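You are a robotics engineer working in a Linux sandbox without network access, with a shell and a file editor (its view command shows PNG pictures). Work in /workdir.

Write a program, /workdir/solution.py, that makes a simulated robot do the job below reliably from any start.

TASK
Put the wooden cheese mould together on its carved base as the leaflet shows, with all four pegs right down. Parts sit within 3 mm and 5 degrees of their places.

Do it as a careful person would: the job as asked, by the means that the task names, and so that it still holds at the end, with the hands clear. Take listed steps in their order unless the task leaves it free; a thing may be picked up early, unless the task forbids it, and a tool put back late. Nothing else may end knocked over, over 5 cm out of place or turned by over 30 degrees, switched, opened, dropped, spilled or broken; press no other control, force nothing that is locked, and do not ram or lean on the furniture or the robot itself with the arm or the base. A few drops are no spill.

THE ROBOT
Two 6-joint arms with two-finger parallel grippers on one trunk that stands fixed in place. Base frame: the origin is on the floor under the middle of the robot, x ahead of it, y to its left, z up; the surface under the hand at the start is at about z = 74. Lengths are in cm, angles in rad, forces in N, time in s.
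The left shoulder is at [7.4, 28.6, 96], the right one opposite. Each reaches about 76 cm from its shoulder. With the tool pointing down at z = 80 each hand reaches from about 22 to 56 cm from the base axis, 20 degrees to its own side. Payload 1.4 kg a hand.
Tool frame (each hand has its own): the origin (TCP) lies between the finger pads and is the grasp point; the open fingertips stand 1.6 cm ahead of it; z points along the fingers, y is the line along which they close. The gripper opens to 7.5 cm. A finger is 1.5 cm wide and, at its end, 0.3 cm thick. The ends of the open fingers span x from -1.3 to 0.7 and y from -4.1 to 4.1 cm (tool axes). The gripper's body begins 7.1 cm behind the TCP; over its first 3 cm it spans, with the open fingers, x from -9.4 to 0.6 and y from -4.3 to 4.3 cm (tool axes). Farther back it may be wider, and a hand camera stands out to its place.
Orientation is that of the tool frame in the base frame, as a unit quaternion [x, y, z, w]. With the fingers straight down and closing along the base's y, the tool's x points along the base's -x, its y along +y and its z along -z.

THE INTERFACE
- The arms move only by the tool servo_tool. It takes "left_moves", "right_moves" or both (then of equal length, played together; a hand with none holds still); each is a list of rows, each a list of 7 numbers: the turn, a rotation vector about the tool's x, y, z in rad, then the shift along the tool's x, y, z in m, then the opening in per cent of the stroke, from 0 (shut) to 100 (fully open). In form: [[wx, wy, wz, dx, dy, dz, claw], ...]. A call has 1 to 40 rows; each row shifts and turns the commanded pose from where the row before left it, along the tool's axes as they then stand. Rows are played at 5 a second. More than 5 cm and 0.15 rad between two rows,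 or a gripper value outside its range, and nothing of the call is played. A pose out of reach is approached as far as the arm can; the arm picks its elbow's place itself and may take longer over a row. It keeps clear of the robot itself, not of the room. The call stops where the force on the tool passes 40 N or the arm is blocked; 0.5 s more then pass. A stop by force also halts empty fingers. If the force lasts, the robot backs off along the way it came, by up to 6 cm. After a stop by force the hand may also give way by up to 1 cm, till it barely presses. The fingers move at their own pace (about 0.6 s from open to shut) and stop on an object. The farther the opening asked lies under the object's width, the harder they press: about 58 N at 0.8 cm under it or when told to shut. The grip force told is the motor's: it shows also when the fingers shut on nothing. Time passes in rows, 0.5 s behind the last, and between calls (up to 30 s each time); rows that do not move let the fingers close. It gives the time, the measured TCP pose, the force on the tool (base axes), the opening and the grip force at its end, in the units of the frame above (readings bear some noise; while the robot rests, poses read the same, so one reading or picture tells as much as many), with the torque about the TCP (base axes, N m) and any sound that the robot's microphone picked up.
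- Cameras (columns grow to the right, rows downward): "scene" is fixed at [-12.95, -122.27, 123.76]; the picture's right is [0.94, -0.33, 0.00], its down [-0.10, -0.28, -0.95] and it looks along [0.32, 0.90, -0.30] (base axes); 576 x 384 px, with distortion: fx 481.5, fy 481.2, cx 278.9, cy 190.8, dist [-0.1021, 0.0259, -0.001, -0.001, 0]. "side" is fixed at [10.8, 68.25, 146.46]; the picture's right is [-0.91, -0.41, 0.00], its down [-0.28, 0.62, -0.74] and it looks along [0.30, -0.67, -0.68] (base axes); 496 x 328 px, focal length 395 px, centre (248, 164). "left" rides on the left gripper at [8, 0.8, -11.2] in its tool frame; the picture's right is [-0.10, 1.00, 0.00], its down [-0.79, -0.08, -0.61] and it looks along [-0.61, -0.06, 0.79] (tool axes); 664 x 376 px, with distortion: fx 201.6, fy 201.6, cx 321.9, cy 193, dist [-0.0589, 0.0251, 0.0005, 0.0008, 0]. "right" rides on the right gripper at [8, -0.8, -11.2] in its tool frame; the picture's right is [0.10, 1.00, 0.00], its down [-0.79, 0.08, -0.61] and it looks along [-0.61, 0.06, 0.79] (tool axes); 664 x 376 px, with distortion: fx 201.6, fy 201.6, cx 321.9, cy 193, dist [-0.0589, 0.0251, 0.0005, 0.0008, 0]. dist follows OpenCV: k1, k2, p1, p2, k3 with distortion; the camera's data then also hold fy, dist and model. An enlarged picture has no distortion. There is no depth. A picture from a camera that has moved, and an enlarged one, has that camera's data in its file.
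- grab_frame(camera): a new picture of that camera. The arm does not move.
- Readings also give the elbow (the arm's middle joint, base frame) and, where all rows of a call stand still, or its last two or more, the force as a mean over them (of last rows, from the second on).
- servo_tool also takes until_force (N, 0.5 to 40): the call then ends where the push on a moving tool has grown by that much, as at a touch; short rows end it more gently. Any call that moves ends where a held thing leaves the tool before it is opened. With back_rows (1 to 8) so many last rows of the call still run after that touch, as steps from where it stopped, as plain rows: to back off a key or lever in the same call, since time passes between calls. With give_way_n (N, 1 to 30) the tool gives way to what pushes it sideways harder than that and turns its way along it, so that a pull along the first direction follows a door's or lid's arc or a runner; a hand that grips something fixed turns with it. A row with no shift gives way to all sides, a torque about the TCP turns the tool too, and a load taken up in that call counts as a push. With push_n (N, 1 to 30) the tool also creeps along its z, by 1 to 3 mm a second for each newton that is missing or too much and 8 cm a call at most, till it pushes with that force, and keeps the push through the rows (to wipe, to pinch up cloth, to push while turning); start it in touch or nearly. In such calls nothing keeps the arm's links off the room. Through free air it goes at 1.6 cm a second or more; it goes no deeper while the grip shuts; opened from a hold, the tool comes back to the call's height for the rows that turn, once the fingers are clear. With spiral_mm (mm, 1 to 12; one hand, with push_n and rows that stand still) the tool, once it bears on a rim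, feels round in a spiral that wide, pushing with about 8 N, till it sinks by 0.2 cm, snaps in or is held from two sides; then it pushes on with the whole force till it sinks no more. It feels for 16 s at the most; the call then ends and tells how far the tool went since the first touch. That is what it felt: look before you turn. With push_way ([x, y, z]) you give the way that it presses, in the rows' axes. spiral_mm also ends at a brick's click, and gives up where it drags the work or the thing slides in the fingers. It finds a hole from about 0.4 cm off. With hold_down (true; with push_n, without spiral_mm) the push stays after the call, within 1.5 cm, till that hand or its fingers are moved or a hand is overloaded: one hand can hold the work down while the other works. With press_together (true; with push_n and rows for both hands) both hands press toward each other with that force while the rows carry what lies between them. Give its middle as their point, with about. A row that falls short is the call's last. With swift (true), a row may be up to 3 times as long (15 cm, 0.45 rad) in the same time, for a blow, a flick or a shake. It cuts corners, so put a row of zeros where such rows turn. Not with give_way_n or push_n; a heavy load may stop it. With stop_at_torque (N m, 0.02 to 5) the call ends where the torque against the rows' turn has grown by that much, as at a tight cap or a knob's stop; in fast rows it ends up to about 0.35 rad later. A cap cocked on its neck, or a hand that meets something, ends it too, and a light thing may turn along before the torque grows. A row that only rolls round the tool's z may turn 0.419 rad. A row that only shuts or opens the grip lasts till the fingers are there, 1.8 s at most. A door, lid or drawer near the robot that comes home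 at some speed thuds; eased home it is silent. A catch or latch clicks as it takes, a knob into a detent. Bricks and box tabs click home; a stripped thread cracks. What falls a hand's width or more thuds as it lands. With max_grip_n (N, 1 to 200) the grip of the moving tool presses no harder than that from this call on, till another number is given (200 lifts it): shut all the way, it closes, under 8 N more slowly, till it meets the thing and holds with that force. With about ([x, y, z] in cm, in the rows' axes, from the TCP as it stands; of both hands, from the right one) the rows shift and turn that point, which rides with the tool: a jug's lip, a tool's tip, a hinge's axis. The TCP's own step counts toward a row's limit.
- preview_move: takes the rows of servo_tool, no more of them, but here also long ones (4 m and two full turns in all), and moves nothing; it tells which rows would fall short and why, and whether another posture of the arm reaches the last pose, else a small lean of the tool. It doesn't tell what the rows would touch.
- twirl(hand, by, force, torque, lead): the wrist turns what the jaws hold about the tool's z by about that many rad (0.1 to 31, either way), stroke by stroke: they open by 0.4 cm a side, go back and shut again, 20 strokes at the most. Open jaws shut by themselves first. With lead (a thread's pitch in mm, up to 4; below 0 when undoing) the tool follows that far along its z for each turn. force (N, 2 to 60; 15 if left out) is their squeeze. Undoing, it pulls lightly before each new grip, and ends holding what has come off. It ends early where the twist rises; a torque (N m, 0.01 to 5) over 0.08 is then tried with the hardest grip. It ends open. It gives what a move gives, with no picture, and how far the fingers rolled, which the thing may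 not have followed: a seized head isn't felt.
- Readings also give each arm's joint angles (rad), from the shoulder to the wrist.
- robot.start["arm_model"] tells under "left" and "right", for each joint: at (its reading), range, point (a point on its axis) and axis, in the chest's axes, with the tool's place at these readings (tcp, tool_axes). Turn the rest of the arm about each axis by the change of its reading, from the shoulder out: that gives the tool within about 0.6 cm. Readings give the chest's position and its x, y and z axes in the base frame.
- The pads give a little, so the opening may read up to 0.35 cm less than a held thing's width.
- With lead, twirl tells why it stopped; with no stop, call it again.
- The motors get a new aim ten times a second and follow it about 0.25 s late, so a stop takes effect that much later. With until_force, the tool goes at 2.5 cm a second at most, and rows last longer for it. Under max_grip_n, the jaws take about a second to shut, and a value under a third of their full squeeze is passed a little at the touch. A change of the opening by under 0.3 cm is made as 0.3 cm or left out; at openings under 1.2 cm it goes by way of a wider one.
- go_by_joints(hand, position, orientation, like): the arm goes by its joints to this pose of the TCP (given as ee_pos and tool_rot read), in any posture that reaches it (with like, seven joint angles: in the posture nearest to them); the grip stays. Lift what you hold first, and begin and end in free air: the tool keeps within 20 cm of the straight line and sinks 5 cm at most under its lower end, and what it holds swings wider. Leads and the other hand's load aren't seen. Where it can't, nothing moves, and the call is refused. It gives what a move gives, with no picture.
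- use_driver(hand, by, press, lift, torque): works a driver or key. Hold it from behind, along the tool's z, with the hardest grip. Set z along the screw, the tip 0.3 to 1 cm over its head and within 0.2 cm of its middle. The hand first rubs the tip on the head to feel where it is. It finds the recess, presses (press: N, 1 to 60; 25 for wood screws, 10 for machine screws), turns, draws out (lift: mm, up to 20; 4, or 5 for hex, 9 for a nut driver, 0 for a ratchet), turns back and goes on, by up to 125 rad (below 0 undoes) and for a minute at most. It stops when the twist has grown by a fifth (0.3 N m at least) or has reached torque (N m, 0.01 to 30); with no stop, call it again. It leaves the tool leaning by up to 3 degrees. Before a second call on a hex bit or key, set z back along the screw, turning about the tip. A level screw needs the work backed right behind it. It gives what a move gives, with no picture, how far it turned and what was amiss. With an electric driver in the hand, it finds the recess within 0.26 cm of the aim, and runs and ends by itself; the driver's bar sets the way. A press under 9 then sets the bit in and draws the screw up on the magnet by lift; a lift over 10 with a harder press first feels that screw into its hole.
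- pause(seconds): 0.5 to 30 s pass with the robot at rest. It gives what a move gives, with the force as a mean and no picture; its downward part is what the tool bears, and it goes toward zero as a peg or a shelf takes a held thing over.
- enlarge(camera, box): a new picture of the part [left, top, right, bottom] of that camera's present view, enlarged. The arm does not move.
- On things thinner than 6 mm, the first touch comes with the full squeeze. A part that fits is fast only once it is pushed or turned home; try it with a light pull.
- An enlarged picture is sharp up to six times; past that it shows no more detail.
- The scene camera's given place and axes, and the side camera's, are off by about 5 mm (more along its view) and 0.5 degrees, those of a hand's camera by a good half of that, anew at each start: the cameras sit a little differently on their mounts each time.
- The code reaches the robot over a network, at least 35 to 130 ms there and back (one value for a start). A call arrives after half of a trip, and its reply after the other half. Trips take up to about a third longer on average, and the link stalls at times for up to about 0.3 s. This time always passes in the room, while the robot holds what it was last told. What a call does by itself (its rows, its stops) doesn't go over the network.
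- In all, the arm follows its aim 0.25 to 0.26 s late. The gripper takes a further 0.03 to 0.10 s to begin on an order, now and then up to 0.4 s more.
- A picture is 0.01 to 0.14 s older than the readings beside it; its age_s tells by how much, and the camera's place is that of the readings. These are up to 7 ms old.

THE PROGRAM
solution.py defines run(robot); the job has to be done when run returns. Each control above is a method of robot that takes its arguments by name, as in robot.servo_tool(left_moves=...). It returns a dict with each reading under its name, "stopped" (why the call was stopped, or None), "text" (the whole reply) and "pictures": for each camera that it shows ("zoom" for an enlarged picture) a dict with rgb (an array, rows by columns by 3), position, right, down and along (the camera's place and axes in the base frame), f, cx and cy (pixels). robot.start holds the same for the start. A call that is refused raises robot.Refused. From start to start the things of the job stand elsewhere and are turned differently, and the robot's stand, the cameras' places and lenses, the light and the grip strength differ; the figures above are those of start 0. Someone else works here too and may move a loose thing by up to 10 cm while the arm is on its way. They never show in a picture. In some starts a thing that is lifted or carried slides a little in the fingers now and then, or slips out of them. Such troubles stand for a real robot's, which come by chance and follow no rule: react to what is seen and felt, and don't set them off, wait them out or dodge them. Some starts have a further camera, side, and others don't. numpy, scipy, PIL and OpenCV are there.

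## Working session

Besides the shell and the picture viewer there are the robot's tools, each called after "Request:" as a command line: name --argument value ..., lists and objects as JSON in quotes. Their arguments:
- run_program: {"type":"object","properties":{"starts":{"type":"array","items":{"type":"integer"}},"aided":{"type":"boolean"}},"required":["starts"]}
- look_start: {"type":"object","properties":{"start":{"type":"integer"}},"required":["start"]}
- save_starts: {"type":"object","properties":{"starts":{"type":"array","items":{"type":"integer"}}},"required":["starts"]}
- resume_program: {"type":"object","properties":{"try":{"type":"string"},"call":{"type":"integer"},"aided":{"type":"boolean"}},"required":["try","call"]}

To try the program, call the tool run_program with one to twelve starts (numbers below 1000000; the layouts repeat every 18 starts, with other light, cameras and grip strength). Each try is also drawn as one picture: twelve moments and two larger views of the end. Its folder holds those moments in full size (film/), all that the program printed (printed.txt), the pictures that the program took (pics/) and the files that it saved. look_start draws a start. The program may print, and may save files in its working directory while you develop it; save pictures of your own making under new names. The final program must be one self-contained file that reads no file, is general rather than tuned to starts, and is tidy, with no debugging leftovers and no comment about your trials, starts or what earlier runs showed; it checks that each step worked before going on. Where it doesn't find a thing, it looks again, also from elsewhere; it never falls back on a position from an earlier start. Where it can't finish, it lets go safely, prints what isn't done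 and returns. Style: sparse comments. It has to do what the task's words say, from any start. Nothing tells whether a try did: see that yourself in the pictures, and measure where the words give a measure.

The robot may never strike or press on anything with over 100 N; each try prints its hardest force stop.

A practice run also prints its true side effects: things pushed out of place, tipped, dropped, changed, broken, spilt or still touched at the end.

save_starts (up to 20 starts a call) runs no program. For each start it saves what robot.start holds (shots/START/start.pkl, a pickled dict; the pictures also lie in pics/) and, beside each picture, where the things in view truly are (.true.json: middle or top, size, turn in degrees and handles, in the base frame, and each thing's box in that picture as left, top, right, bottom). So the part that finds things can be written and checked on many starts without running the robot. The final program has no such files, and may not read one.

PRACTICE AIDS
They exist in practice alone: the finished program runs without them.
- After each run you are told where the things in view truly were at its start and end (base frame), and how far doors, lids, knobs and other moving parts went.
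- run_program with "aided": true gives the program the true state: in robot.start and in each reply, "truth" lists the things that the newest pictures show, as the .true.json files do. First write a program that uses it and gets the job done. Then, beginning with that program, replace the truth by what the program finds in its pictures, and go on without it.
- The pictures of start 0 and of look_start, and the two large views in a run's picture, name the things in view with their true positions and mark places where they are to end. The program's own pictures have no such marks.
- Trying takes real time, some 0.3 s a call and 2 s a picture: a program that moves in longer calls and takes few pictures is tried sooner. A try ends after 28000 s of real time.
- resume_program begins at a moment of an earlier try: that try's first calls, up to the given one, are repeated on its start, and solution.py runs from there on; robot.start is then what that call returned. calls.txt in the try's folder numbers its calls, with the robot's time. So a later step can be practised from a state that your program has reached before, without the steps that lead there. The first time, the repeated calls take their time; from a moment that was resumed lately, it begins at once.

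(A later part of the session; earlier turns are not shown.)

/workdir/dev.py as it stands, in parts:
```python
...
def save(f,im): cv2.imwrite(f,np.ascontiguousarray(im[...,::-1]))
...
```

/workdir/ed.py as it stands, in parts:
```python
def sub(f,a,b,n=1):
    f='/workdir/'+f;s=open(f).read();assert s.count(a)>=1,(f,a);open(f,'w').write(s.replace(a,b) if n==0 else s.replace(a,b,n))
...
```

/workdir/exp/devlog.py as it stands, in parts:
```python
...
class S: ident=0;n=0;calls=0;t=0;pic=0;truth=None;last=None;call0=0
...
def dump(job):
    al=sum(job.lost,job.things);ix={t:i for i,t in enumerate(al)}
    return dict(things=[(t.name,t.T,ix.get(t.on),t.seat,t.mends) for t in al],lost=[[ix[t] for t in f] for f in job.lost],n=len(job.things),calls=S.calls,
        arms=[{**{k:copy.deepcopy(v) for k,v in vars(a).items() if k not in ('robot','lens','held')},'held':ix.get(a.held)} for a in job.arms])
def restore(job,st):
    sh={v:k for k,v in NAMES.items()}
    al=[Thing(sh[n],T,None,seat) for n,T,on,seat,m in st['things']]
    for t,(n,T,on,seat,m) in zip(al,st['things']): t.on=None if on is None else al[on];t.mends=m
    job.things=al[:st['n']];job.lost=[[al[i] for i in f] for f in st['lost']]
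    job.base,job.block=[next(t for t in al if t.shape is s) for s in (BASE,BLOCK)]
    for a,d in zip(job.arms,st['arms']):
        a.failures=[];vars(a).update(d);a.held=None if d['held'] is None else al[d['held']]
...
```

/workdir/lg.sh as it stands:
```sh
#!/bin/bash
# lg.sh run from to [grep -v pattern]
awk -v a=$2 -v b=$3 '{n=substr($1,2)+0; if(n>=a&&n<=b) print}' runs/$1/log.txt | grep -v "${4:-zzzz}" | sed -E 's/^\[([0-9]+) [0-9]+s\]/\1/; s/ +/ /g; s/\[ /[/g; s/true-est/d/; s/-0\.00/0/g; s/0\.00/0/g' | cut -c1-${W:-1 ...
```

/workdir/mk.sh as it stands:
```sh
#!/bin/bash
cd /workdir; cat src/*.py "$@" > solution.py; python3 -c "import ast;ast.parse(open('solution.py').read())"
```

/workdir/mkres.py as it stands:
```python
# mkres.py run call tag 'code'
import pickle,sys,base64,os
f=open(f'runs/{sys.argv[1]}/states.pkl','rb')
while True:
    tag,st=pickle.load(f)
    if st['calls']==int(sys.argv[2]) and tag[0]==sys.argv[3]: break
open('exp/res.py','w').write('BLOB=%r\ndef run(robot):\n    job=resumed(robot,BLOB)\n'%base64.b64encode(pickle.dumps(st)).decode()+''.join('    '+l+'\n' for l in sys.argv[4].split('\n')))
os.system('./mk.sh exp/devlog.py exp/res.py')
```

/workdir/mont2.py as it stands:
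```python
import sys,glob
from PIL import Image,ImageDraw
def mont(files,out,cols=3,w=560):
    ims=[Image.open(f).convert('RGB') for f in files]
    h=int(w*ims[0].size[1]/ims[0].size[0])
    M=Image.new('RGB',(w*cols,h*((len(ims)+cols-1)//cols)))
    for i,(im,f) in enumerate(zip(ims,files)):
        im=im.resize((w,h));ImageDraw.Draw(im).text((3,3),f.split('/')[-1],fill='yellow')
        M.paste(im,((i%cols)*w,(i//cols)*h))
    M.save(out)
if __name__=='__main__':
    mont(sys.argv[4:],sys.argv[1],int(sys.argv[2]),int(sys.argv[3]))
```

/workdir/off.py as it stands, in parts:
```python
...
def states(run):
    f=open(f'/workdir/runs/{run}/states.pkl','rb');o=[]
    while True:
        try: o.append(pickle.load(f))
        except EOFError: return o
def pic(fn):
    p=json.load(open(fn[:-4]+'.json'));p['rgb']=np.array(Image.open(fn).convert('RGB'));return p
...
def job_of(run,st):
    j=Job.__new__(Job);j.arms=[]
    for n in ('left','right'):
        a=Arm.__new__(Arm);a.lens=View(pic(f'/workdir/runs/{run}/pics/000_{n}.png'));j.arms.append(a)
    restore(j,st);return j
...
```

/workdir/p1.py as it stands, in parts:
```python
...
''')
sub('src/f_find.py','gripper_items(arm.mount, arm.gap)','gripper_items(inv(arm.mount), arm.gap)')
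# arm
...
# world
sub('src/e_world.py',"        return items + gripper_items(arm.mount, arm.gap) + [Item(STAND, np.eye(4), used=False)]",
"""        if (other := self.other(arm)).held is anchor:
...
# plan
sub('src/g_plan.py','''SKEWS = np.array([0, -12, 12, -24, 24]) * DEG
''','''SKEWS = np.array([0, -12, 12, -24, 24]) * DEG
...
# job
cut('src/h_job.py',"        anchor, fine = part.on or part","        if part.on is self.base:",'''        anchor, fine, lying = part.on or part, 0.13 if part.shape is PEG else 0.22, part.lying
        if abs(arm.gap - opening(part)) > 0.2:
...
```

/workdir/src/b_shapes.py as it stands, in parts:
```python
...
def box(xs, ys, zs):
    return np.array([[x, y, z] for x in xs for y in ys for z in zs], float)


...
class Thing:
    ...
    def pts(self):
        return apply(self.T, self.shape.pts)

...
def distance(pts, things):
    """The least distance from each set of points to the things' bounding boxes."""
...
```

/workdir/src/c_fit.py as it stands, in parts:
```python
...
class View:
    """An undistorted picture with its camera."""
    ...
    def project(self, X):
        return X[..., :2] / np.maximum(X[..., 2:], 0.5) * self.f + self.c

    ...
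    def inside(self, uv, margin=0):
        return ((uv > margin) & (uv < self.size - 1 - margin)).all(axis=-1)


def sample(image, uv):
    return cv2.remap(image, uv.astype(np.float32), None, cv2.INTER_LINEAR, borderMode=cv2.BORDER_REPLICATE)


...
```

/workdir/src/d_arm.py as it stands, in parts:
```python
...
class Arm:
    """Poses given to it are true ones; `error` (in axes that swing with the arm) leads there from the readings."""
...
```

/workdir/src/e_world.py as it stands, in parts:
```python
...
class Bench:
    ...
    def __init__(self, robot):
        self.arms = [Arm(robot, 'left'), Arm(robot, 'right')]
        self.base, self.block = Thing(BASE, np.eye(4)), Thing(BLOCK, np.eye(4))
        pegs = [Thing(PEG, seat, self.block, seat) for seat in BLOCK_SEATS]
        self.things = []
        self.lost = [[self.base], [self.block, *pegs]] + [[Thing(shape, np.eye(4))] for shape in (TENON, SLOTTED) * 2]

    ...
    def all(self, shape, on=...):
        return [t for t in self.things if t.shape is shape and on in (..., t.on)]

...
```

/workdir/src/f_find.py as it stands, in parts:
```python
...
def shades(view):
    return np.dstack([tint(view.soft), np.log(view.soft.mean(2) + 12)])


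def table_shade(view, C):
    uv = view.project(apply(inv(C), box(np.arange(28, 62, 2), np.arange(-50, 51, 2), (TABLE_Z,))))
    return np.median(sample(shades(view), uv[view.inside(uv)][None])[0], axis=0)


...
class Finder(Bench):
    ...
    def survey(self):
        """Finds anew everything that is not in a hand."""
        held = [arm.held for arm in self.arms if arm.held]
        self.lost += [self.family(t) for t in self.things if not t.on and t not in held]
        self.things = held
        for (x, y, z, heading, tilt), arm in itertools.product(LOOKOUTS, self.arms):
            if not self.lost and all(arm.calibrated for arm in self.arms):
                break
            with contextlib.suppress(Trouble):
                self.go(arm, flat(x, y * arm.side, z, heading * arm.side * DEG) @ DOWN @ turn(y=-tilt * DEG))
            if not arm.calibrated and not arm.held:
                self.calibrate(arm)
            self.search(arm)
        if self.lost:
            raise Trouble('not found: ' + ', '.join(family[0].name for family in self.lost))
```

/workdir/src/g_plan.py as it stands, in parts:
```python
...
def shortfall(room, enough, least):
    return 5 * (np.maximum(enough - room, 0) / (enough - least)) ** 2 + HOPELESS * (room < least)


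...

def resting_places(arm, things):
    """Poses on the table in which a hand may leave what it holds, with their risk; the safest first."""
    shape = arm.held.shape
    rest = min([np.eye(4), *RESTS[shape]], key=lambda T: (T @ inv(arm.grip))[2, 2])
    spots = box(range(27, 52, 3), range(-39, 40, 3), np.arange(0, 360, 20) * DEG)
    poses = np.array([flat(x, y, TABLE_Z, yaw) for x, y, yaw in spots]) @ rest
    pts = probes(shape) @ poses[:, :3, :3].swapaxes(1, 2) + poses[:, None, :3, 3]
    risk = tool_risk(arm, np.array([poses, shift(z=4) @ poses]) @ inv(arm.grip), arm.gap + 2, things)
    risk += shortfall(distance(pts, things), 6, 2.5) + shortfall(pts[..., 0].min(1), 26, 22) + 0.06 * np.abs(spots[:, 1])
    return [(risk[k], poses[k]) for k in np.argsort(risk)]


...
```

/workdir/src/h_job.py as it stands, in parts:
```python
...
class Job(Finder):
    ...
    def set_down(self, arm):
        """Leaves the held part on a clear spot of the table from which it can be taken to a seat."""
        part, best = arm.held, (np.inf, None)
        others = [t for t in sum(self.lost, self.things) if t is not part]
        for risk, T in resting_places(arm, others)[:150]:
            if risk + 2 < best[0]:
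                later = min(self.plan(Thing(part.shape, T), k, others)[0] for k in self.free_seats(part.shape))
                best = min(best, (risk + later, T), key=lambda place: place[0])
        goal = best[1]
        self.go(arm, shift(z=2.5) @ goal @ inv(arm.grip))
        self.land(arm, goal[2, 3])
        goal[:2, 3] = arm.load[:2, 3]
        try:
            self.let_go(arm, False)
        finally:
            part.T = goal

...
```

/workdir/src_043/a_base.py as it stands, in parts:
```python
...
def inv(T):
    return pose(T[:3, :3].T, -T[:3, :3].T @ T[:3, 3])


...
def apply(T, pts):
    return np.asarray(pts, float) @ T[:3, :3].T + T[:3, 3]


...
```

View /workdir/runs/044_start48/film.png

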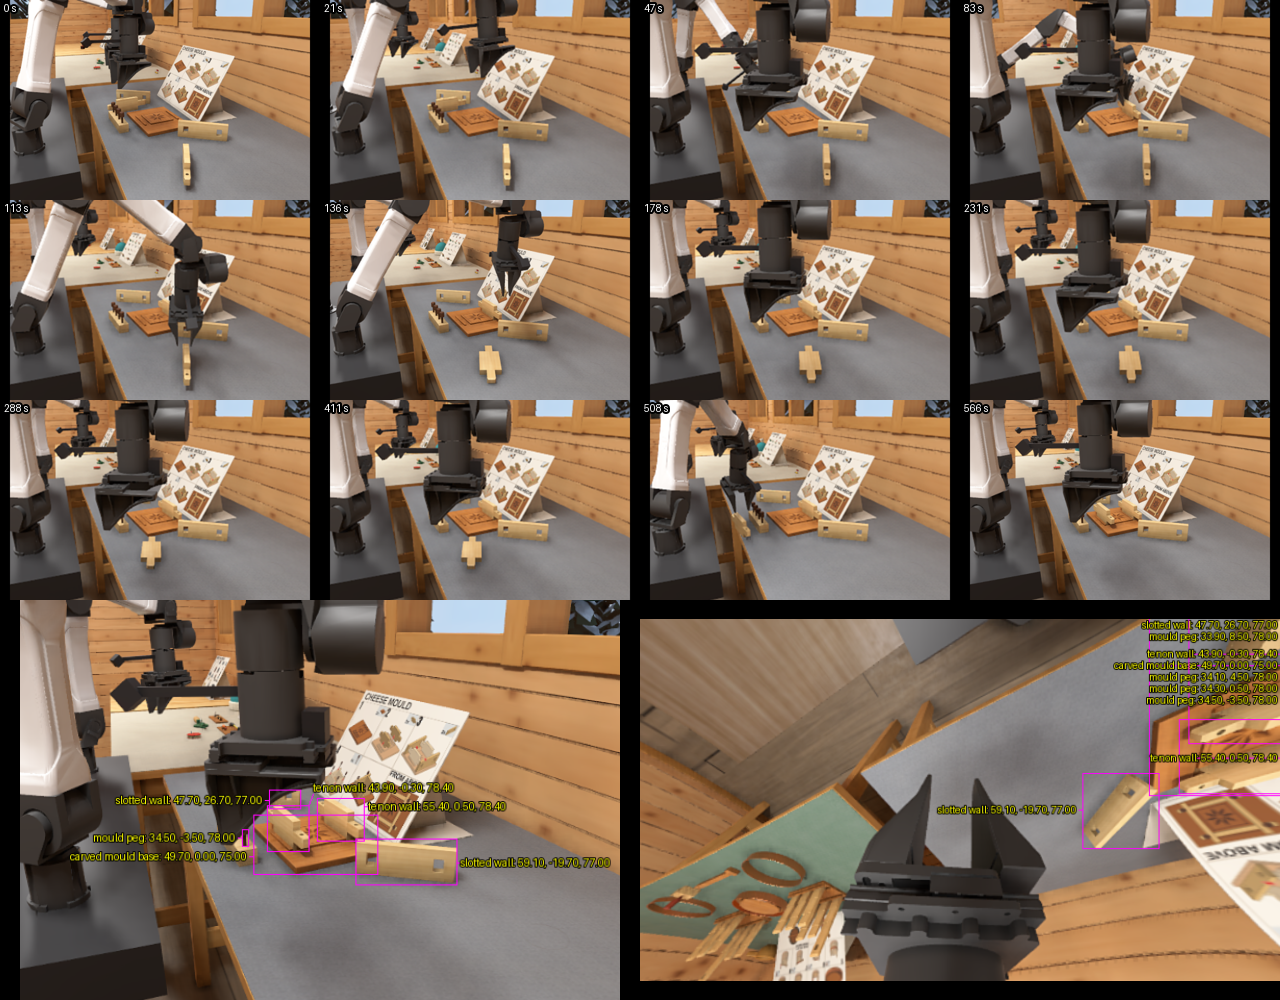

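```bash
cd /workdir && W=150 ./lg.sh 044_start48 170 215 '\]        *\(tenon\|peg\|slott\|try\)\|identify\|search' | head -70; ls runs/044_start48/fit1[89]* runs/044_start48/fit2*
```

```text
171 look left base 0.98 [49.61 -0.38 -84.19] err [-0.56] [0.50 2.21] f 364 
171 look left base 0.98 [49.61 -0.38 -84.20] err [-0.56] [0.50 2.21] f 364 ASKEW
171 faults ['t0.0']
171 >> relay
171 LIFT right tenon wall [37.69 -22.23 74.80] [38.26 -20.92 75.70 -179.83 0 -113.58] risk 0.2
172 claw 7.5 7.46
177 look right tenon wall 0.97 [36.02 -21.46 66.55] err [-0.11] [-1.58 1.84] f 327 
178 slide miss [0.11 0.11 0.06] [0.22 -0.19 0.19] F [0.3, 0.2, 0.7]
179 look right tenon wall 0.96 [36.04 -21.45 66.41] err [-0.11] [-1.59 1.86] f 318 
180 slide miss [0.12 0.10 0.05] [0.20 -0.42 0.06] F [-0.7, 0.1, -0.8]
181 claw 0 5.92
182 slide miss [0.04 0.03 0.35] [0.04 -0.10 0] F [0.1, -0.7, 0.3]
182 >> hand_over
185 claw 4.6 4.64
188 look left tenon wall 0.86 [39.15 1.57 -27.07] err [0.61] [1.34 2.31] f 333 
189 slide miss [0 0.06 0.08] [0.09 -0.12 0.35] F [0.7, 0.0, -0.1]
190 look left tenon wall 0.94 [39.09 0.96 -28.39] err [0.68] [1.16 1.01] f 357 
191 settle True 1 [0.16 -0.05 -0.05] [1.24 0.68 -0.67]
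192 slide miss [0.04 0.03 -0.16] [0.62 0 0.25] F [0.2, 0.4, 0.1]
193 claw 0 1.54
194 claw 7.5 7.49
195 slide miss [-0.22 -0.05 -0.18] [-0.27 0.70 0.19] F [-0.1, 0.2, 0.6]
195 >> set_down
200 sink 2.51 [-0.23 0.30 -1.08] F [-2.3, 3.1, 8.4]
201 press 3 moved [0.04 0.05 -0.01] F [-0.7, 0.9, 9.1]
202 >> let_go
203 claw 3.2 3.23
204 slide miss [0.02 0.01 0.11] [0 0 0.12] F [1.1, 0.9, -1.1]
204 >> inspect
207 look left base 0.98 [49.61 -0.39 -84.18] err [-0.55] [0.41 2.26] f 365 
207 look left base 0.98 [49.61 -0.39 -84.19] err [-0.55] [0.40 2.28] f 365 ASKEW
207 faults ['t0.0']
207 MOVE tenon wall [26.40 -2.27] seat [0 -5.82] risk 0.3 right skew 0 hold [-1.68 0 4.98] tilt 15 yaw 96
208 claw 4.6 4.61
213 look right tenon wall 0.81 [26.25 -0.88 -82.89] err [-0.45] [-2.01 1.78] f 339 
214 slide miss [0.34 0.38 0.24] [0.63 -0.58 0] F [-0.8, -0.5, -0.8]
215 look right tenon wall 0.79 [26.08 -0.80 -82.37] err [-0.42] [-1.84 1.71] f 327 
runs/044_start48/fit188.jpg
runs/044_start48/fit190.jpg
runs/044_start48/fit207.jpg
runs/044_start48/fit213.jpg
runs/044_start48/fit215.jpg
runs/044_start48/fit223.jpg
runs/044_start48/fit225.jpg
runs/044_start48/fit232.jpg
runs/044_start48/fit235.jpg
runs/044_start48/fit242.jpg
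runs/044_start48/fit246.jpg
```

```bash
cd /workdir/runs/044_start48 && python3 ../../mont2.py ../../v/m.png 3 430 fit177.jpg fit179.jpg fit188.jpg fit190.jpg fit213.jpg fit215.jpg; cd /workdir;  W=110 ./lg.sh 044_start48 119 166 '\]        *\(tenon\|peg\|slott\)' | grep -v FOUND | head -90
```

```text
119 slide miss [-0.02 0 0.16] [-0.03 0.09 -0.04] F [0.2, 0.4, -0.1]
119 >> survey
123 >> search
124 identify [46.00 3.00 75.43]
125 try base 0.92 [50 0.50 -84.15]
125 try base 0.24 [43.00 1.00 -91.65]
125 look left base 0.91 [50.41 0.12 -84.36] err [0.81] [0.59 2.43] f 379 
125 identify [48.00 27.00 77.00]
126 try slotted wall 0.96 [47.50 27.00 -29.24]
126 try peg block 0.38 [48.00 28.00 -33.16]
126 try tenon wall 0.52 [49.00 26.50 149.21]
126 look left slotted wall 0.96 [47.67 26.77 -32.20] err [-0.04] [-0.26 1.77] f 501 
126 identify [35.00 1.00 75.60]
127 try slotted wall 0.45 [35.00 3.00 -84.71]
127 try peg block 0.96 [35.00 1.50 -85.66]
127 try tenon wall 0.45 [35.00 3.00 96.71]
127 look left peg block 0.96 [34.90 2.22 -85.63] err [-0.28] [-0.10 1.50] f 587 
131 >> search
133 look right base 0.93 [50.30 0.07 -87.09] err [-0.26] [-1.33 1.98] f 490 
133 identify [39.00 -23.00 74.80]
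134 try slotted wall 0.28 [38.50 -22.50 -114.71]
134 try tenon wall 0.28 [38.50 -22.50 66.71]
134 try tenon wall lying 0.70 [36.24 -21.81 66.71]
134 look right tenon wall 0.87 [34.94 -21.03 66.42] err [-0.18] [0.59 4.74] f 576 
138 >> search
140 look left base 0.95 [50.27 0.38 -84.11] err [-0.31] [-0.39 1.24] f 638 
140 identify [22.00 -12.00 77.00]
141 try slotted wall 0.42 [21.00 -9.50 -77.21]
141 try slotted wall 0.43 [18.00 -16.00 -92.21]
141 try slotted wall lying 0.15 [22.99 -13.72 -84.71]
141 identify [22.00 -5.00 77.00]
142 try slotted wall 0.30 [20.50 -7.50 -77.21]
142 try slotted wall lying 0.29 [23.00 -9.12 -92.21]
142 identify [25.00 5.00 77.00]
143 try slotted wall 0.09 [21.00 8.00 -122.21]
147 >> search
149 look right base 0.94 [50.10 -0.03 -87.14] err [-0.35] [-1.18 1.98] f 694 
149 identify [22.00 -52.00 77.00]
150 try slotted wall 0.48 [21.50 -50 -77.21]
150 try slotted wall lying 0.07 [23.93 -47.34 -77.21]
150 try slotted wall lying 0.24 [24.99 -54.72 -84.71]
150 identify [24.00 -15.00 77.00]
151 try slotted wall 0.32 [24.50 -15.00 -99.71]
151 identify [20 -43.00 77.00]
152 try slotted wall 0.60 [20.50 -46.00 -77.21]
152 try slotted wall 0.20 [18.50 -39.00 -77.21]
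152 try slotted wall lying 0.13 [21.99 -46.72 -84.71]
156 >> search
158 look left base 0.92 [50.37 0.50 -84.29] err [0.40] [0.43 1.61] f 678 
158 identify [42.00 6.00 79.00]
159 try slotted wall 0.09 [42.00 5.50 -122.21]
159 try slotted wall lying 0.20 [47.50 2.88 -92.21]
159 try slotted wall lying 0.13 [44.10 12.54 -32.21]
163 >> search
165 look right base 0.87 [50.46 -0.33 -87.08] err [0.25] [-1.61 1.81] f 658 
165 identify [60 -20 77.00]
166 try slotted wall 0.94 [60.50 -21.00 -32.21]
166 try slotted wall lying 0.67 [63.92 -17.19 -39.71]
166 look right slotted wall 0.94 [59.24 -20.26 -36.89] err [0.38] [-1.64 2.33] f 766 
166 >> inspect
```

View /workdir/v/m.png

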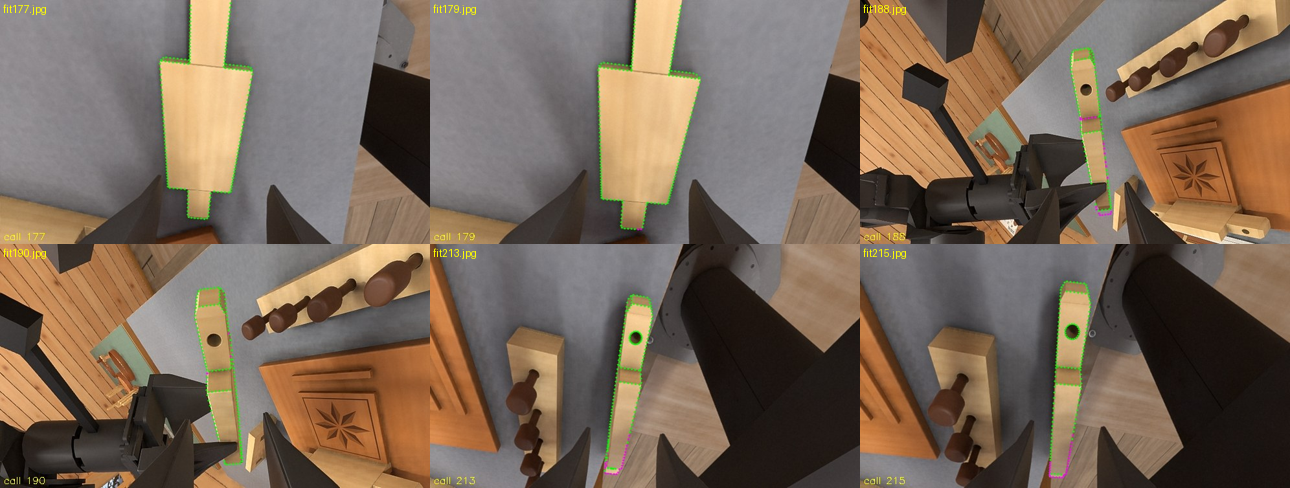

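```bash
cd /workdir && cat > t33.py <<'E'
from off import *
import os
ims=[]
for run in sorted(glob.glob('runs/043_*')+glob.glob('runs/039_start3[678]')+glob.glob('runs/039_start4[12457]')):
    run=run[5:]
    sts=states(run)
    tag,st=next(x for x in sts if x[0][0]=='move' or x[0][0]=='put_tenon')
    j=job_of(run,st)
    fr=min(t.pts[:,0].min() for t in j.things)
    out=[]
    for a in j.arms:
        fs=sorted(glob.glob(f'runs/{run}/pics/*_{a.name}.png'))
        if len(fs)<2: continue
        v=View(pic(fs[1]));T=v.C@inv(inv(Arm.__new__(Arm).__class__ and np.eye(4))) 
        C=v.C
        g=table_shade(v,C);sh=shades(v)-g
        xs=np.arange(10,40,.5);ys=np.arange(0,40,4)*a.side
        P=box(xs,ys,(74,));uv=v.project(apply(inv(C),P));s=sample(sh,uv[None])[0]
        ok=((np.linalg.norm(s[:,:2],axis=1)<.12)&(abs(s[:,2])<.5)&v.inside(uv)).reshape(len(xs),len(ys))
        e=[next((xs[i] for i in range(len(xs)-4) if ok[i:i+4,k].all()),-1) for k in range(len(ys))]
        out.append(np.array(e).round().astype(int))
    print(run,'front %.1f'%fr,*out)
E
python3 t33.py
```

```text
039_start36 front 17.5 [-1 30 31 32 32 32 32 33 34 34] [30 -1 -1 -1 -1 32 34 -1 34 34]
039_start37 front 31.2 [30 30 36 35 32 32 32 37 36 34] [30 30 30 31 32 32 32 33 -1 37]
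039_start38 front 34.6 [30 31 31 32 32 32 32 33 34 34] [32 31 31 31 32 32 32 32 33 34]
039_start41 front 23.0 [30 31 31 35 32 32 32 33 34 34] [30 30 31 32 32 32 33 34 34 34]
039_start42 front 27.0 [30 30 31 31 32 32 32 32 33 34] [31 34 34 34 35 32 32 33 34 34]
039_start44 front 16.5 [-1 -1 -1 -1 -1 32 32 33 34 34] [-1 30 31 -1 32 32 32 33 34 34]
039_start45 front 36.0 [32 32 32 32 32 32 32 33 33 34] [33 33 33 33 32 32 32 33 34 34]
039_start47 front 15.8 [-1 -1 -1 -1 -1 32 32 32 32 33] [30 34 36 35 34 32 32 33 34 34]
043_start39 front 17.9 [-1 30 31 32 32 32 32 32 33 34] [-1 -1 31 32 32 32 32 -1 34 34]
043_start40 front 34.9 [30 31 31 32 32 32 -1 33 34 34] [31 31 31 32 32 32 32 33 34 34]
043_start43 front 23.0 [30 30 30 31 32 32 34 36 36 35] [31 30 30 31 32 32 32 33 34 34]
043_start46 front 33.3 [33 32 -1 32 32 32 32 33 33 34] [31 32 32 32 32 32 32 32 33 34]
043_start48 front 32.5 [30 30 31 32 32 32 32 33 33 34] [30 31 31 32 32 32 33 33 34 34]
043_start49 front 18.5 [-1 -1 31 31 36 32 32 33 33 34] [30 30 31 32 32 -1 32 33 34 36]
043_start50 front 20.9 [30 31 32 32 32 32 33 33 34 34] [-1 30 31 32 32 32 33 33 34 35]
043_start51 front 24.0 [30 31 31 32 32 32 32 33 -1 36] [32 30 30 31 32 32 32 32 -1 34]
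043_start52 front 17.9 [30 30 -1 -1 32 32 32 33 -1 34] [30 30 30 31 32 32 32 36 33 34]
043_start53 front 24.8 [30 31 32 -1 32 32 32 33 34 34] [32 34 36 36 38 32 33 34 34 34]
043_start54 front 17.6 [-1 30 31 32 32 32 32 32 33 34] [-1 -1 -1 -1 -1 32 32 -1 34 34]
043_start55 front 30.9 [30 30 36 35 32 32 32 37 36 35] [30 30 31 31 32 32 32 33 -1 -1]
```

```bash
cd /workdir && cat > t34.py <<'E'
from off import *
ims=[]
for run in ('043_start48','043_start40','039_start45','043_start55','039_start47','043_start54','043_start53','039_start42'):
    v=View(pic(f'runs/{run}/pics/000_scene.png'));im=v.rgb.copy()
    for x,c in ((15,(255,0,0)),(20,(0,255,0)),(25,(0,0,255)),(30,(255,255,0))):
        for p in v.project(apply(inv(v.C),box((x,),np.arange(-60,61,5),(74,)))): cv2.circle(im,tuple(p.round().astype(int)),1,c,-1)
    for y in (-60,-45,45,60):
        for p in v.project(apply(inv(v.C),box(np.arange(20,70,5),(y,),(74,)))): cv2.circle(im,tuple(p.round().astype(int)),1,(255,0,255),-1)
    im=im[110:384,150:470].copy();cv2.putText(im,run,(5,15),0,.5,(255,255,0));ims.append(im)
Image.fromarray(np.vstack([np.hstack(ims[:4]),np.hstack(ims[4:])])).save('v/m.png')
E
python3 t34.py
```

```text
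(no output)
```

View /workdir/v/m.png

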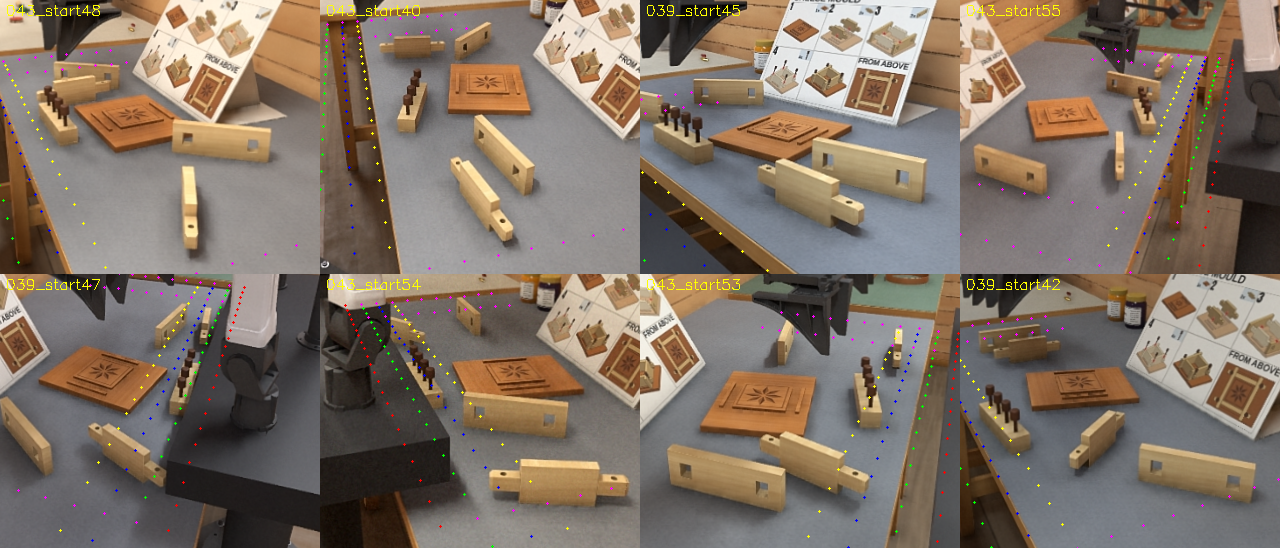

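```bash
cd /workdir && cat > p2.py <<'E'
from ed import *
sub('src/g_plan.py','def resting_places(arm, things):','def resting_places(arm, things, area):')
sub('src/g_plan.py',"""    risk += shortfall(distance(pts, things), 6, 2.5) + shortfall(pts[..., 0].min(1), 26, 22) + 0.06 * np.abs(spots[:, 1])
""","""    inside = np.minimum(pts - area[0], area[1] - pts)[..., :2].min((1, 2))
    risk += shortfall(distance(pts, things), 6, 2.5) + shortfall(inside, 1.5, -1.5) + 0.06 * np.abs(spots[:, 1])
""")
sub('src/h_job.py','resting_places(arm, others)','resting_places(arm, others, self.area)')
sub('src/e_world.py',"        self.things = []\n","        self.things, self.area = [], None\n")
sub('src/f_find.py',"""family[0].name for family in self.lost))
""","""family[0].name for family in self.lost))
        if self.area is None:
            pts = np.vstack([t.pts for t in self.things])
            self.area = np.maximum(pts.min(0), (22, -45, 0)), np.minimum(pts.max(0), (56, 45, 99))
""")
sub('exp/devlog.py',"n=len(job.things),calls=S.calls,","n=len(job.things),calls=S.calls,area=job.area,")
sub('exp/devlog.py',"    job.things=al[:st['n']];","    job.area=st.get('area');job.things=al[:st['n']];")
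E
python3 p2.py; python3 mkres.py 043_start55 123 survey 'until(job,"put",2)'
```

```text
(no output)
```

Request:
resume_program --try "043_start55" --call 123 --aided true

```text
start 55: the program ran to its end; ended at 646 s after 258 calls; force stops 0; side effects: none; picture: runs/045_start55/film.png
truly, at the start (base frame, cm): carved mould base middle [55.3, 11.1, 75.0], turned -59.0 degrees; tenon wall middle [35.4, 30.2, 77.0], turned -74.0 degrees; slotted wall middle [54.9, 43.1, 77.0], turned -102.0 degrees; tenon wall middle [37.2, -33.4, 77.0], turned 85.0 degrees; slotted wall middle [42.6, -11.5, 77.0], turned 75.0 degrees; mould peg middle [33.3, 11.3, 78.0], turned -69.0 degrees; mould peg middle [34.7, 7.6, 78.0], turned -69.0 degrees; mould peg middle [36.2, 3.9, 78.0], turned -69.0 degrees; mould peg middle [37.6, 0.2, 78.0], turned -69.0 degrees; peg block middle [35.5, 5.7, 75.6], turned -69.0 degrees
truly, at the end (base frame, cm): carved mould base middle [46.7, 10.8, 75.0], turned -71.0 degrees; tenon wall middle [52.2, 12.8, 78.4], turned -71.0 degrees; slotted wall middle [54.9, 43.1, 77.0], turned -102.0 degrees; tenon wall middle [41.3, 8.9, 78.4], turned -71.0 degrees; slotted wall middle [48.7, 5.4, 78.4], turned 109.0 degrees; mould peg middle [33.3, 11.3, 78.0], turned -69.0 degrees; mould peg middle [34.7, 7.6, 78.0], turned -69.0 degrees; mould peg middle [36.2, 3.9, 78.0], turned -69.0 degrees; mould peg middle [37.6, 0.2, 78.0], turned -69.0 degrees
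Starting over from what is there: a slotted wall slipped out of the right hand
enough
[] 255 p6.46 p7.29 p7.75 p9.27 s0.14 s28.69 t0.10 t0.11
```

```bash
cd /workdir && W=140 ./lg.sh 045_start55 0 260 '\]        *\(tenon\|peg\|slott\|try\)\|identify\|search\|look . *base\|look .* base\|slide miss\|settle\|HELD\|press\|sink' | head -90
```

```text
4 >> survey
10 look left slotted wall 0.65 [36.00 4.50 -66.08] err [0.23] [0.78 -3.60] f 567 FAILED 
13 look left slotted wall 0.93 [54.61 43.59 -10.89] err [0.32] [0.19 -3.92] f 616 
14 look left peg block 0.67 [38.00 0 -67.99] err [0.32] [0.19 -3.92] f 545 FAILED 
21 look right peg block 0.94 [37.86 5.96 -73.92] err [0.09] [-1.39 -0.31] f 571 
22 look right tenon wall 0.93 [51.95 -13.60 18.68] err [0.09] [-1.23 -0.66] f 588 
23 look right slotted wall 0.94 [45.49 -4.90 -15.52] err [0] [-1.14 -0.96] f 464 
23 FOUND base [49.86 10.04 75.00] d [-2.96 0.66 0] yaw 5
23 FOUND slotted wall [54.61 43.59 77.00] d [0.29 -0.49 0] yaw -1
23 FOUND peg block [37.86 5.96 75.60] d [-2.36 -0.26 0] yaw 5
23 FOUND tenon wall [52.92 -16.44 74.80] d [-0.62 1.14 0] yaw 5
23 FOUND slotted wall [44.69 -7.79 74.80] d [-1.39 0.29 0] yaw -85
23 >> inspect
28 faults ['t0.7']
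28 >> relay
28 LIFT right tenon wall [52.92 -16.44 74.80] [55.59 -15.54 75.68 -178.46 0 -161.32] risk 0.8
29 claw 7.5 7.49
34 look right tenon wall 0.97 [51.29 -12.25 18.75] err [0] [-1.73 -0.73] f 362 
36 look right tenon wall 0.97 [51.17 -12.11 18.87] err [-0.01] [-1.78 -0.67] f 352 
41 claw 0 5.94
42 >> hand_over
45 claw 4.6 4.62
48 look left tenon wall 0.89 [38.38 1.69 -29.77] err [0.83] [1.35 -1.58] f 333 
50 look left tenon wall 0.88 [38.45 1.74 -29.48] err [0.92] [1.61 -1.10] f 372 
52 claw 0 1.55
53 claw 7.5 7.5
54 >> set_down
61 >> let_go
62 claw 3.2 3.23
63 >> inspect
66 faults ['t0.7']
66 MOVE tenon wall [43.13 29.95] seat [0 -5.82] risk 0.0 left skew 0 hold [-0.06 0 5.00] tilt 5 yaw -70
67 claw 4.6 4.62
70 look left tenon wall 0.93 [43.59 29.57 19.61] err [0.01] [0.48 -3.98] f 327 
72 look left tenon wall 0.97 [43.57 29.58 19.54] err [-0.01] [0.81 -4.02] f 321 
74 claw 0 1.54
75 >> put_tenon
84 >> gauge
85 claw 2.3 2.34
86 claw 0 1.54
104 >> let_go
105 claw 3.2 3.23
106 >> inspect
109 faults ['t0.7', 't0.5']
109 >> relay
109 LIFT right slotted wall [44.69 -7.79 74.80] [46.07 -8.17 75.70 179.83 0 164.48] risk 0.1
114 look right slotted wall 0.92 [44.30 -4.63 -15.68] err [-0.14] [-1.70 -0.08] f 327 
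116 look right slotted wall 0.91 [44.27 -4.52 -15.55] err [-0.13] [-1.57 0.05] f 311 
120 claw 0 5.94
121 >> hand_over
124 claw 4.6 4.62
127 look left slotted wall 0.95 [38.27 1.96 -26.74] err [0.39] [1.84 -1.52] f 319 
129 look left slotted wall 0.83 [38.37 2.05 -26.66] err [0.57] [1.93 -1.22] f 346 
132 claw 0 1.55
133 claw 7.5 7.5
134 >> set_down
141 >> let_go
142 claw 3.2 3.25
143 >> inspect
146 faults ['t0.7', 't0.5']
146 MOVE slotted wall [44.19 -8.39] seat [5.80 0] risk 0.8 right skew 0 hold [-1.80 0 4.93] tilt 25 yaw 20
147 claw 4.6 4.61
152 look right slotted wall 0.96 [44.07 -9.86 -5.80] err [0.01] [-2.35 0.11] f 349 
154 look right slotted wall 0.96 [44.22 -9.82 -5.72] err [0.06] [-2.13 0.41] f 332 
156 claw 0 1.55
157 >> put_slotted
158 TEXT servo_tool heard: thud | stopped in row 11 (right hand): the held thing left the tool; the commanded pose is now the measured one
158 TROUBLE a slotted wall slipped out of the right hand
158 >> back_off
159 >> back_off
161 claw 1.6 1.6
162 >> survey
170 look left peg block 0.95 [35.87 6.06 -67.92] err [0.09] [0.97 -4.24] f 568 
178 look right slotted wall 0.94 [49.02 -5.94 4.64] err [0.19] [-1.53 -0.84] f 499 
196 look right slotted wall 0.69 [20 -51.00 -85.89] err [-0.04] [-0.87 -1.11] f 592 FAILED 
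204 look left slotted wall 0.96 [54.67 43.43 -10.64] err [0.19] [-0.62 -3.83] f 507 
204 FOUND peg block [35.87 6.06 75.60] d [-0.37 -0.36 0] yaw -1
204 FOUND base [47.21 10.87 75.00] d [-0.31 -0.17 0] yaw -1
204 FOUND slotted wall [49.02 -5.94 77.00] d [-1.52 0.74 0] yaw 5
204 FOUND slotted wall [54.67 43.43 77.00] d [0.23 -0.33 0] yaw -1
204 >> inspect
207 faults ['t0.7', 't0.5']
207 MOVE slotted wall [49.02 -5.94] seat [5.80 0] risk 0.8 right skew 0 hold [-1.80 0 4.93] tilt 25 yaw 20
208 claw 4.6 4.61
213 look right slotted wall 0.98 [47.65 -5.27 5.08] err [-0.02] [-1.90 -0.15] f 347 
215 look right slotted wall 0.96 [47.64 -5.34 5.18] err [0.06] [-2.37 0.24] f 333 
217 claw 0 1.57
218 >> put_slotted
230 >> gauge
231 claw 2.3 2.3
```

```bash
cd /workdir && python3 mkres.py 039_start41 266 survey 'until(job,"upend")'
```

```text
(no output)
```

Request:
resume_program --try "039_start41" --call 266 --aided true

```text
start 41: the program ran to its end; ended at 885 s after 267 calls; force stops 0; side effects: none; picture: runs/046_start41/film.png
truly, at the start (base frame, cm): carved mould base middle [51.1, -12.7, 75.0], turned 90.0 degrees; tenon wall middle [30.9, 13.5, 77.0], turned 45.0 degrees; slotted wall middle [45.2, 16.9, 77.0], turned -149.0 degrees; tenon wall middle [50.0, -28.6, 77.0], turned 1.0 degrees; slotted wall middle [49.0, -36.4, 77.0], turned 64.0 degrees; mould peg middle [26.2, -10.3, 78.0], turned -74.0 degrees; mould peg middle [27.2, -14.1, 78.0], turned -74.0 degrees; mould peg middle [28.3, -18.0, 78.0], turned -74.0 degrees; mould peg middle [29.4, -21.8, 78.0], turned -74.0 degrees; peg block middle [27.8, -16.0, 75.6], turned -74.0 degrees
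truly, at the end (base frame, cm): carved mould base middle [50.8, -12.7, 75.0], turned 90.0 degrees; tenon wall middle [44.9, -12.7, 78.4], turned 90.0 degrees; slotted wall middle [50.7, -6.8, 78.4], turned -90.0 degrees; tenon wall middle [56.6, -12.6, 78.4], turned 90.0 degrees; slotted wall middle [50.8, -18.5, 78.4], turned 90.0 degrees; mould peg middle [26.3, -10.0, 78.0], turned -72.0 degrees; mould peg middle [56.6, -19.8, 79.8], turned -134.0 degrees; mould peg middle [33.1, -2.1, 74.7], turned -26.0 degrees; mould peg middle [56.6, -5.4, 79.7], turned -2.0 degrees; peg block middle [28.2, -15.7, 75.6], turned -72.0 degrees
enough
[] 264 p0.10 p0.14 p13.33 p19.29 s0.00 s0.14 t0.08 t0.10
```

```bash
cd /workdir && grep -E "MOVE|MEND|TROUBLE|faults|TEXT|DRAW|FOUND|LIFT|>> (relay|set_down|upend)" runs/046_start41/log.txt | cut -c1-170; tail -42 runs/046_start41/log.txt | grep -v '\]        *\(tenon\|peg\|slott\|try\)' | cut -c1-190
```

```text
[108 620s] FOUND base [ 50.82 -11.53  75.00] true-est [-0.02 -1.17 -0.00] yaw -3
[108 620s] FOUND peg block [ 26.34 -17.58  75.60] true-est [ 1.76  1.58 -0.00] yaw 2
[108 620s] FOUND peg [ 29.37 -27.64  74.66] true-est [-0.77 -0.56  0.04] yaw -7
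[111 626s] faults ['s-0.0', 's0.3', 't0.0', 't0.1']
[111 626s] >> relay
[111 626s] LIFT right peg [ 29.37 -27.64  74.66] [  31.15  -25.77   75.78 -178.46    0.00 -133.64] risk 53.8
[122 646s] >> set_down
[132 670s] faults ['s-0.0', 's0.7', 't0.0', 't0.0']
[132 670s] MOVE peg [ 27.88 -23.38] seat [-7.20  5.82] risk 2.0 right skew 0 hold [-0.35  0.00  6.96] tilt 30 yaw 3
[190 752s] faults ['s0.4', 's0.5', 't0.0', 't0.0', 'p-0.2']
[190 752s] MOVE peg [ 26.64 -13.68] seat [7.20 5.82] risk 1.2 right skew 0 hold [-0.30  0.00  6.98] tilt 25 yaw 18
[235 819s] faults ['s0.5', 's0.6', 't0.0', 't0.0', 'p0.1', 'p-0.0']
[235 819s] MOVE peg [26.10 -1.73] seat [-7.20 -5.82] risk 0.6 right skew 84 hold [-0.30  0.00  1.73] tilt 25 yaw -72
[235 819s] LIFT right peg [28.77 -3.97 74.66] [ 31.11  -5.94  75.73 175.73   0.00 -40.00] risk 0.6
[243 837s] >> upend
[255 861s] >> set_down
[235 819s] faults ['s0.5', 's0.6', 't0.0', 't0.0', 'p0.1', 'p-0.0']
[235 819s] MOVE peg [26.10 -1.73] seat [-7.20 -5.82] risk 0.6 right skew 84 hold [-0.30  0.00  1.73] tilt 25 yaw -72
[235 819s] LIFT right peg [28.77 -3.97 74.66] [ 31.11  -5.94  75.73 175.73   0.00 -40.00] risk 0.6
[238 829s] look right peg 0.92 [ 26.71  -0.97 -38.87] err [-0.33] [-1.75 -0.28] f 540  
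[239 831s]    slide miss [-0.08  0.09 -0.01] [0.33 0.17 0.19] F [-0.1, -0.6, 0.1]
[240 831s] look right peg 0.94 [ 26.74  -1.09 -39.12] err [-0.29] [-2.03 -0.28] f 853  
[241 833s]    slide miss [-0.08 -0.02 -0.09] [0.22 0.28 0.06] F [0.3, -0.2, -0.5]
[242 835s]    claw 0 1.51
[243 837s]    slide miss [0.04 0.06 0.15] [ 0.15 -0.19 -0.06] F [-0.6, -1.2, -0.4]
[243 837s] >> upend
[246 844s] look right base 0.90 [ 50.28 -12.62 -87.48] err [0.16] [-1.46 -1.47] f 298  
[246 844s]        HELD peg 1.00 [ 8.17 -1.74 10.86  1.74 33.42  1.81] true-est [ 0.10 -0.11 -0.18] grip [-0.83 -0.01  6.75]
[247 848s]    slide miss [-0.03 -0.16 -0.29] [-0.52  0.50 -0.21] F [0.6, -0.6, 0.2]
[249 854s]    slide miss [0.02 0.38 0.17] [ 1.30 -0.17  0.37] F [0.1, -0.1, -0.5]
[251 857s]    settle False 2 [0.02 0.30 0.11] [ 1.06 -0.10  0.35]
[254 861s]    slide miss [0.07 0.03 0.30] [ 0.08 -0.32  0.40] F [0.8, -0.3, 0.1]
[255 861s] look right base 0.93 [ 50.57 -12.39 -86.64] err [-0.08] [-1.63 -0.23] f 337  
[255 861s]        HELD peg 0.99 [  7.48  -3.14   4.91   1.40  -5.67 178.61] true-est [0.18 0.07 0.11] grip [0.16 0.01 7.52]
[255 861s] >> set_down
[258 871s]    sink 2.88 [-0.77 -0.65 -2.51] F [-1.2, -0.6, 0.2]
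[259 873s]    press 3 moved [ 0.14  0.12 -0.10] F [-0.6, 0.2, 7.4]
[260 874s] >> let_go
[261 875s]    claw 2.9 2.92
[262 878s]    slide miss [0.04 0.11 0.38] [ 0.30 -0.32 -0.04] F [1.2, 0.7, -0.6]
```

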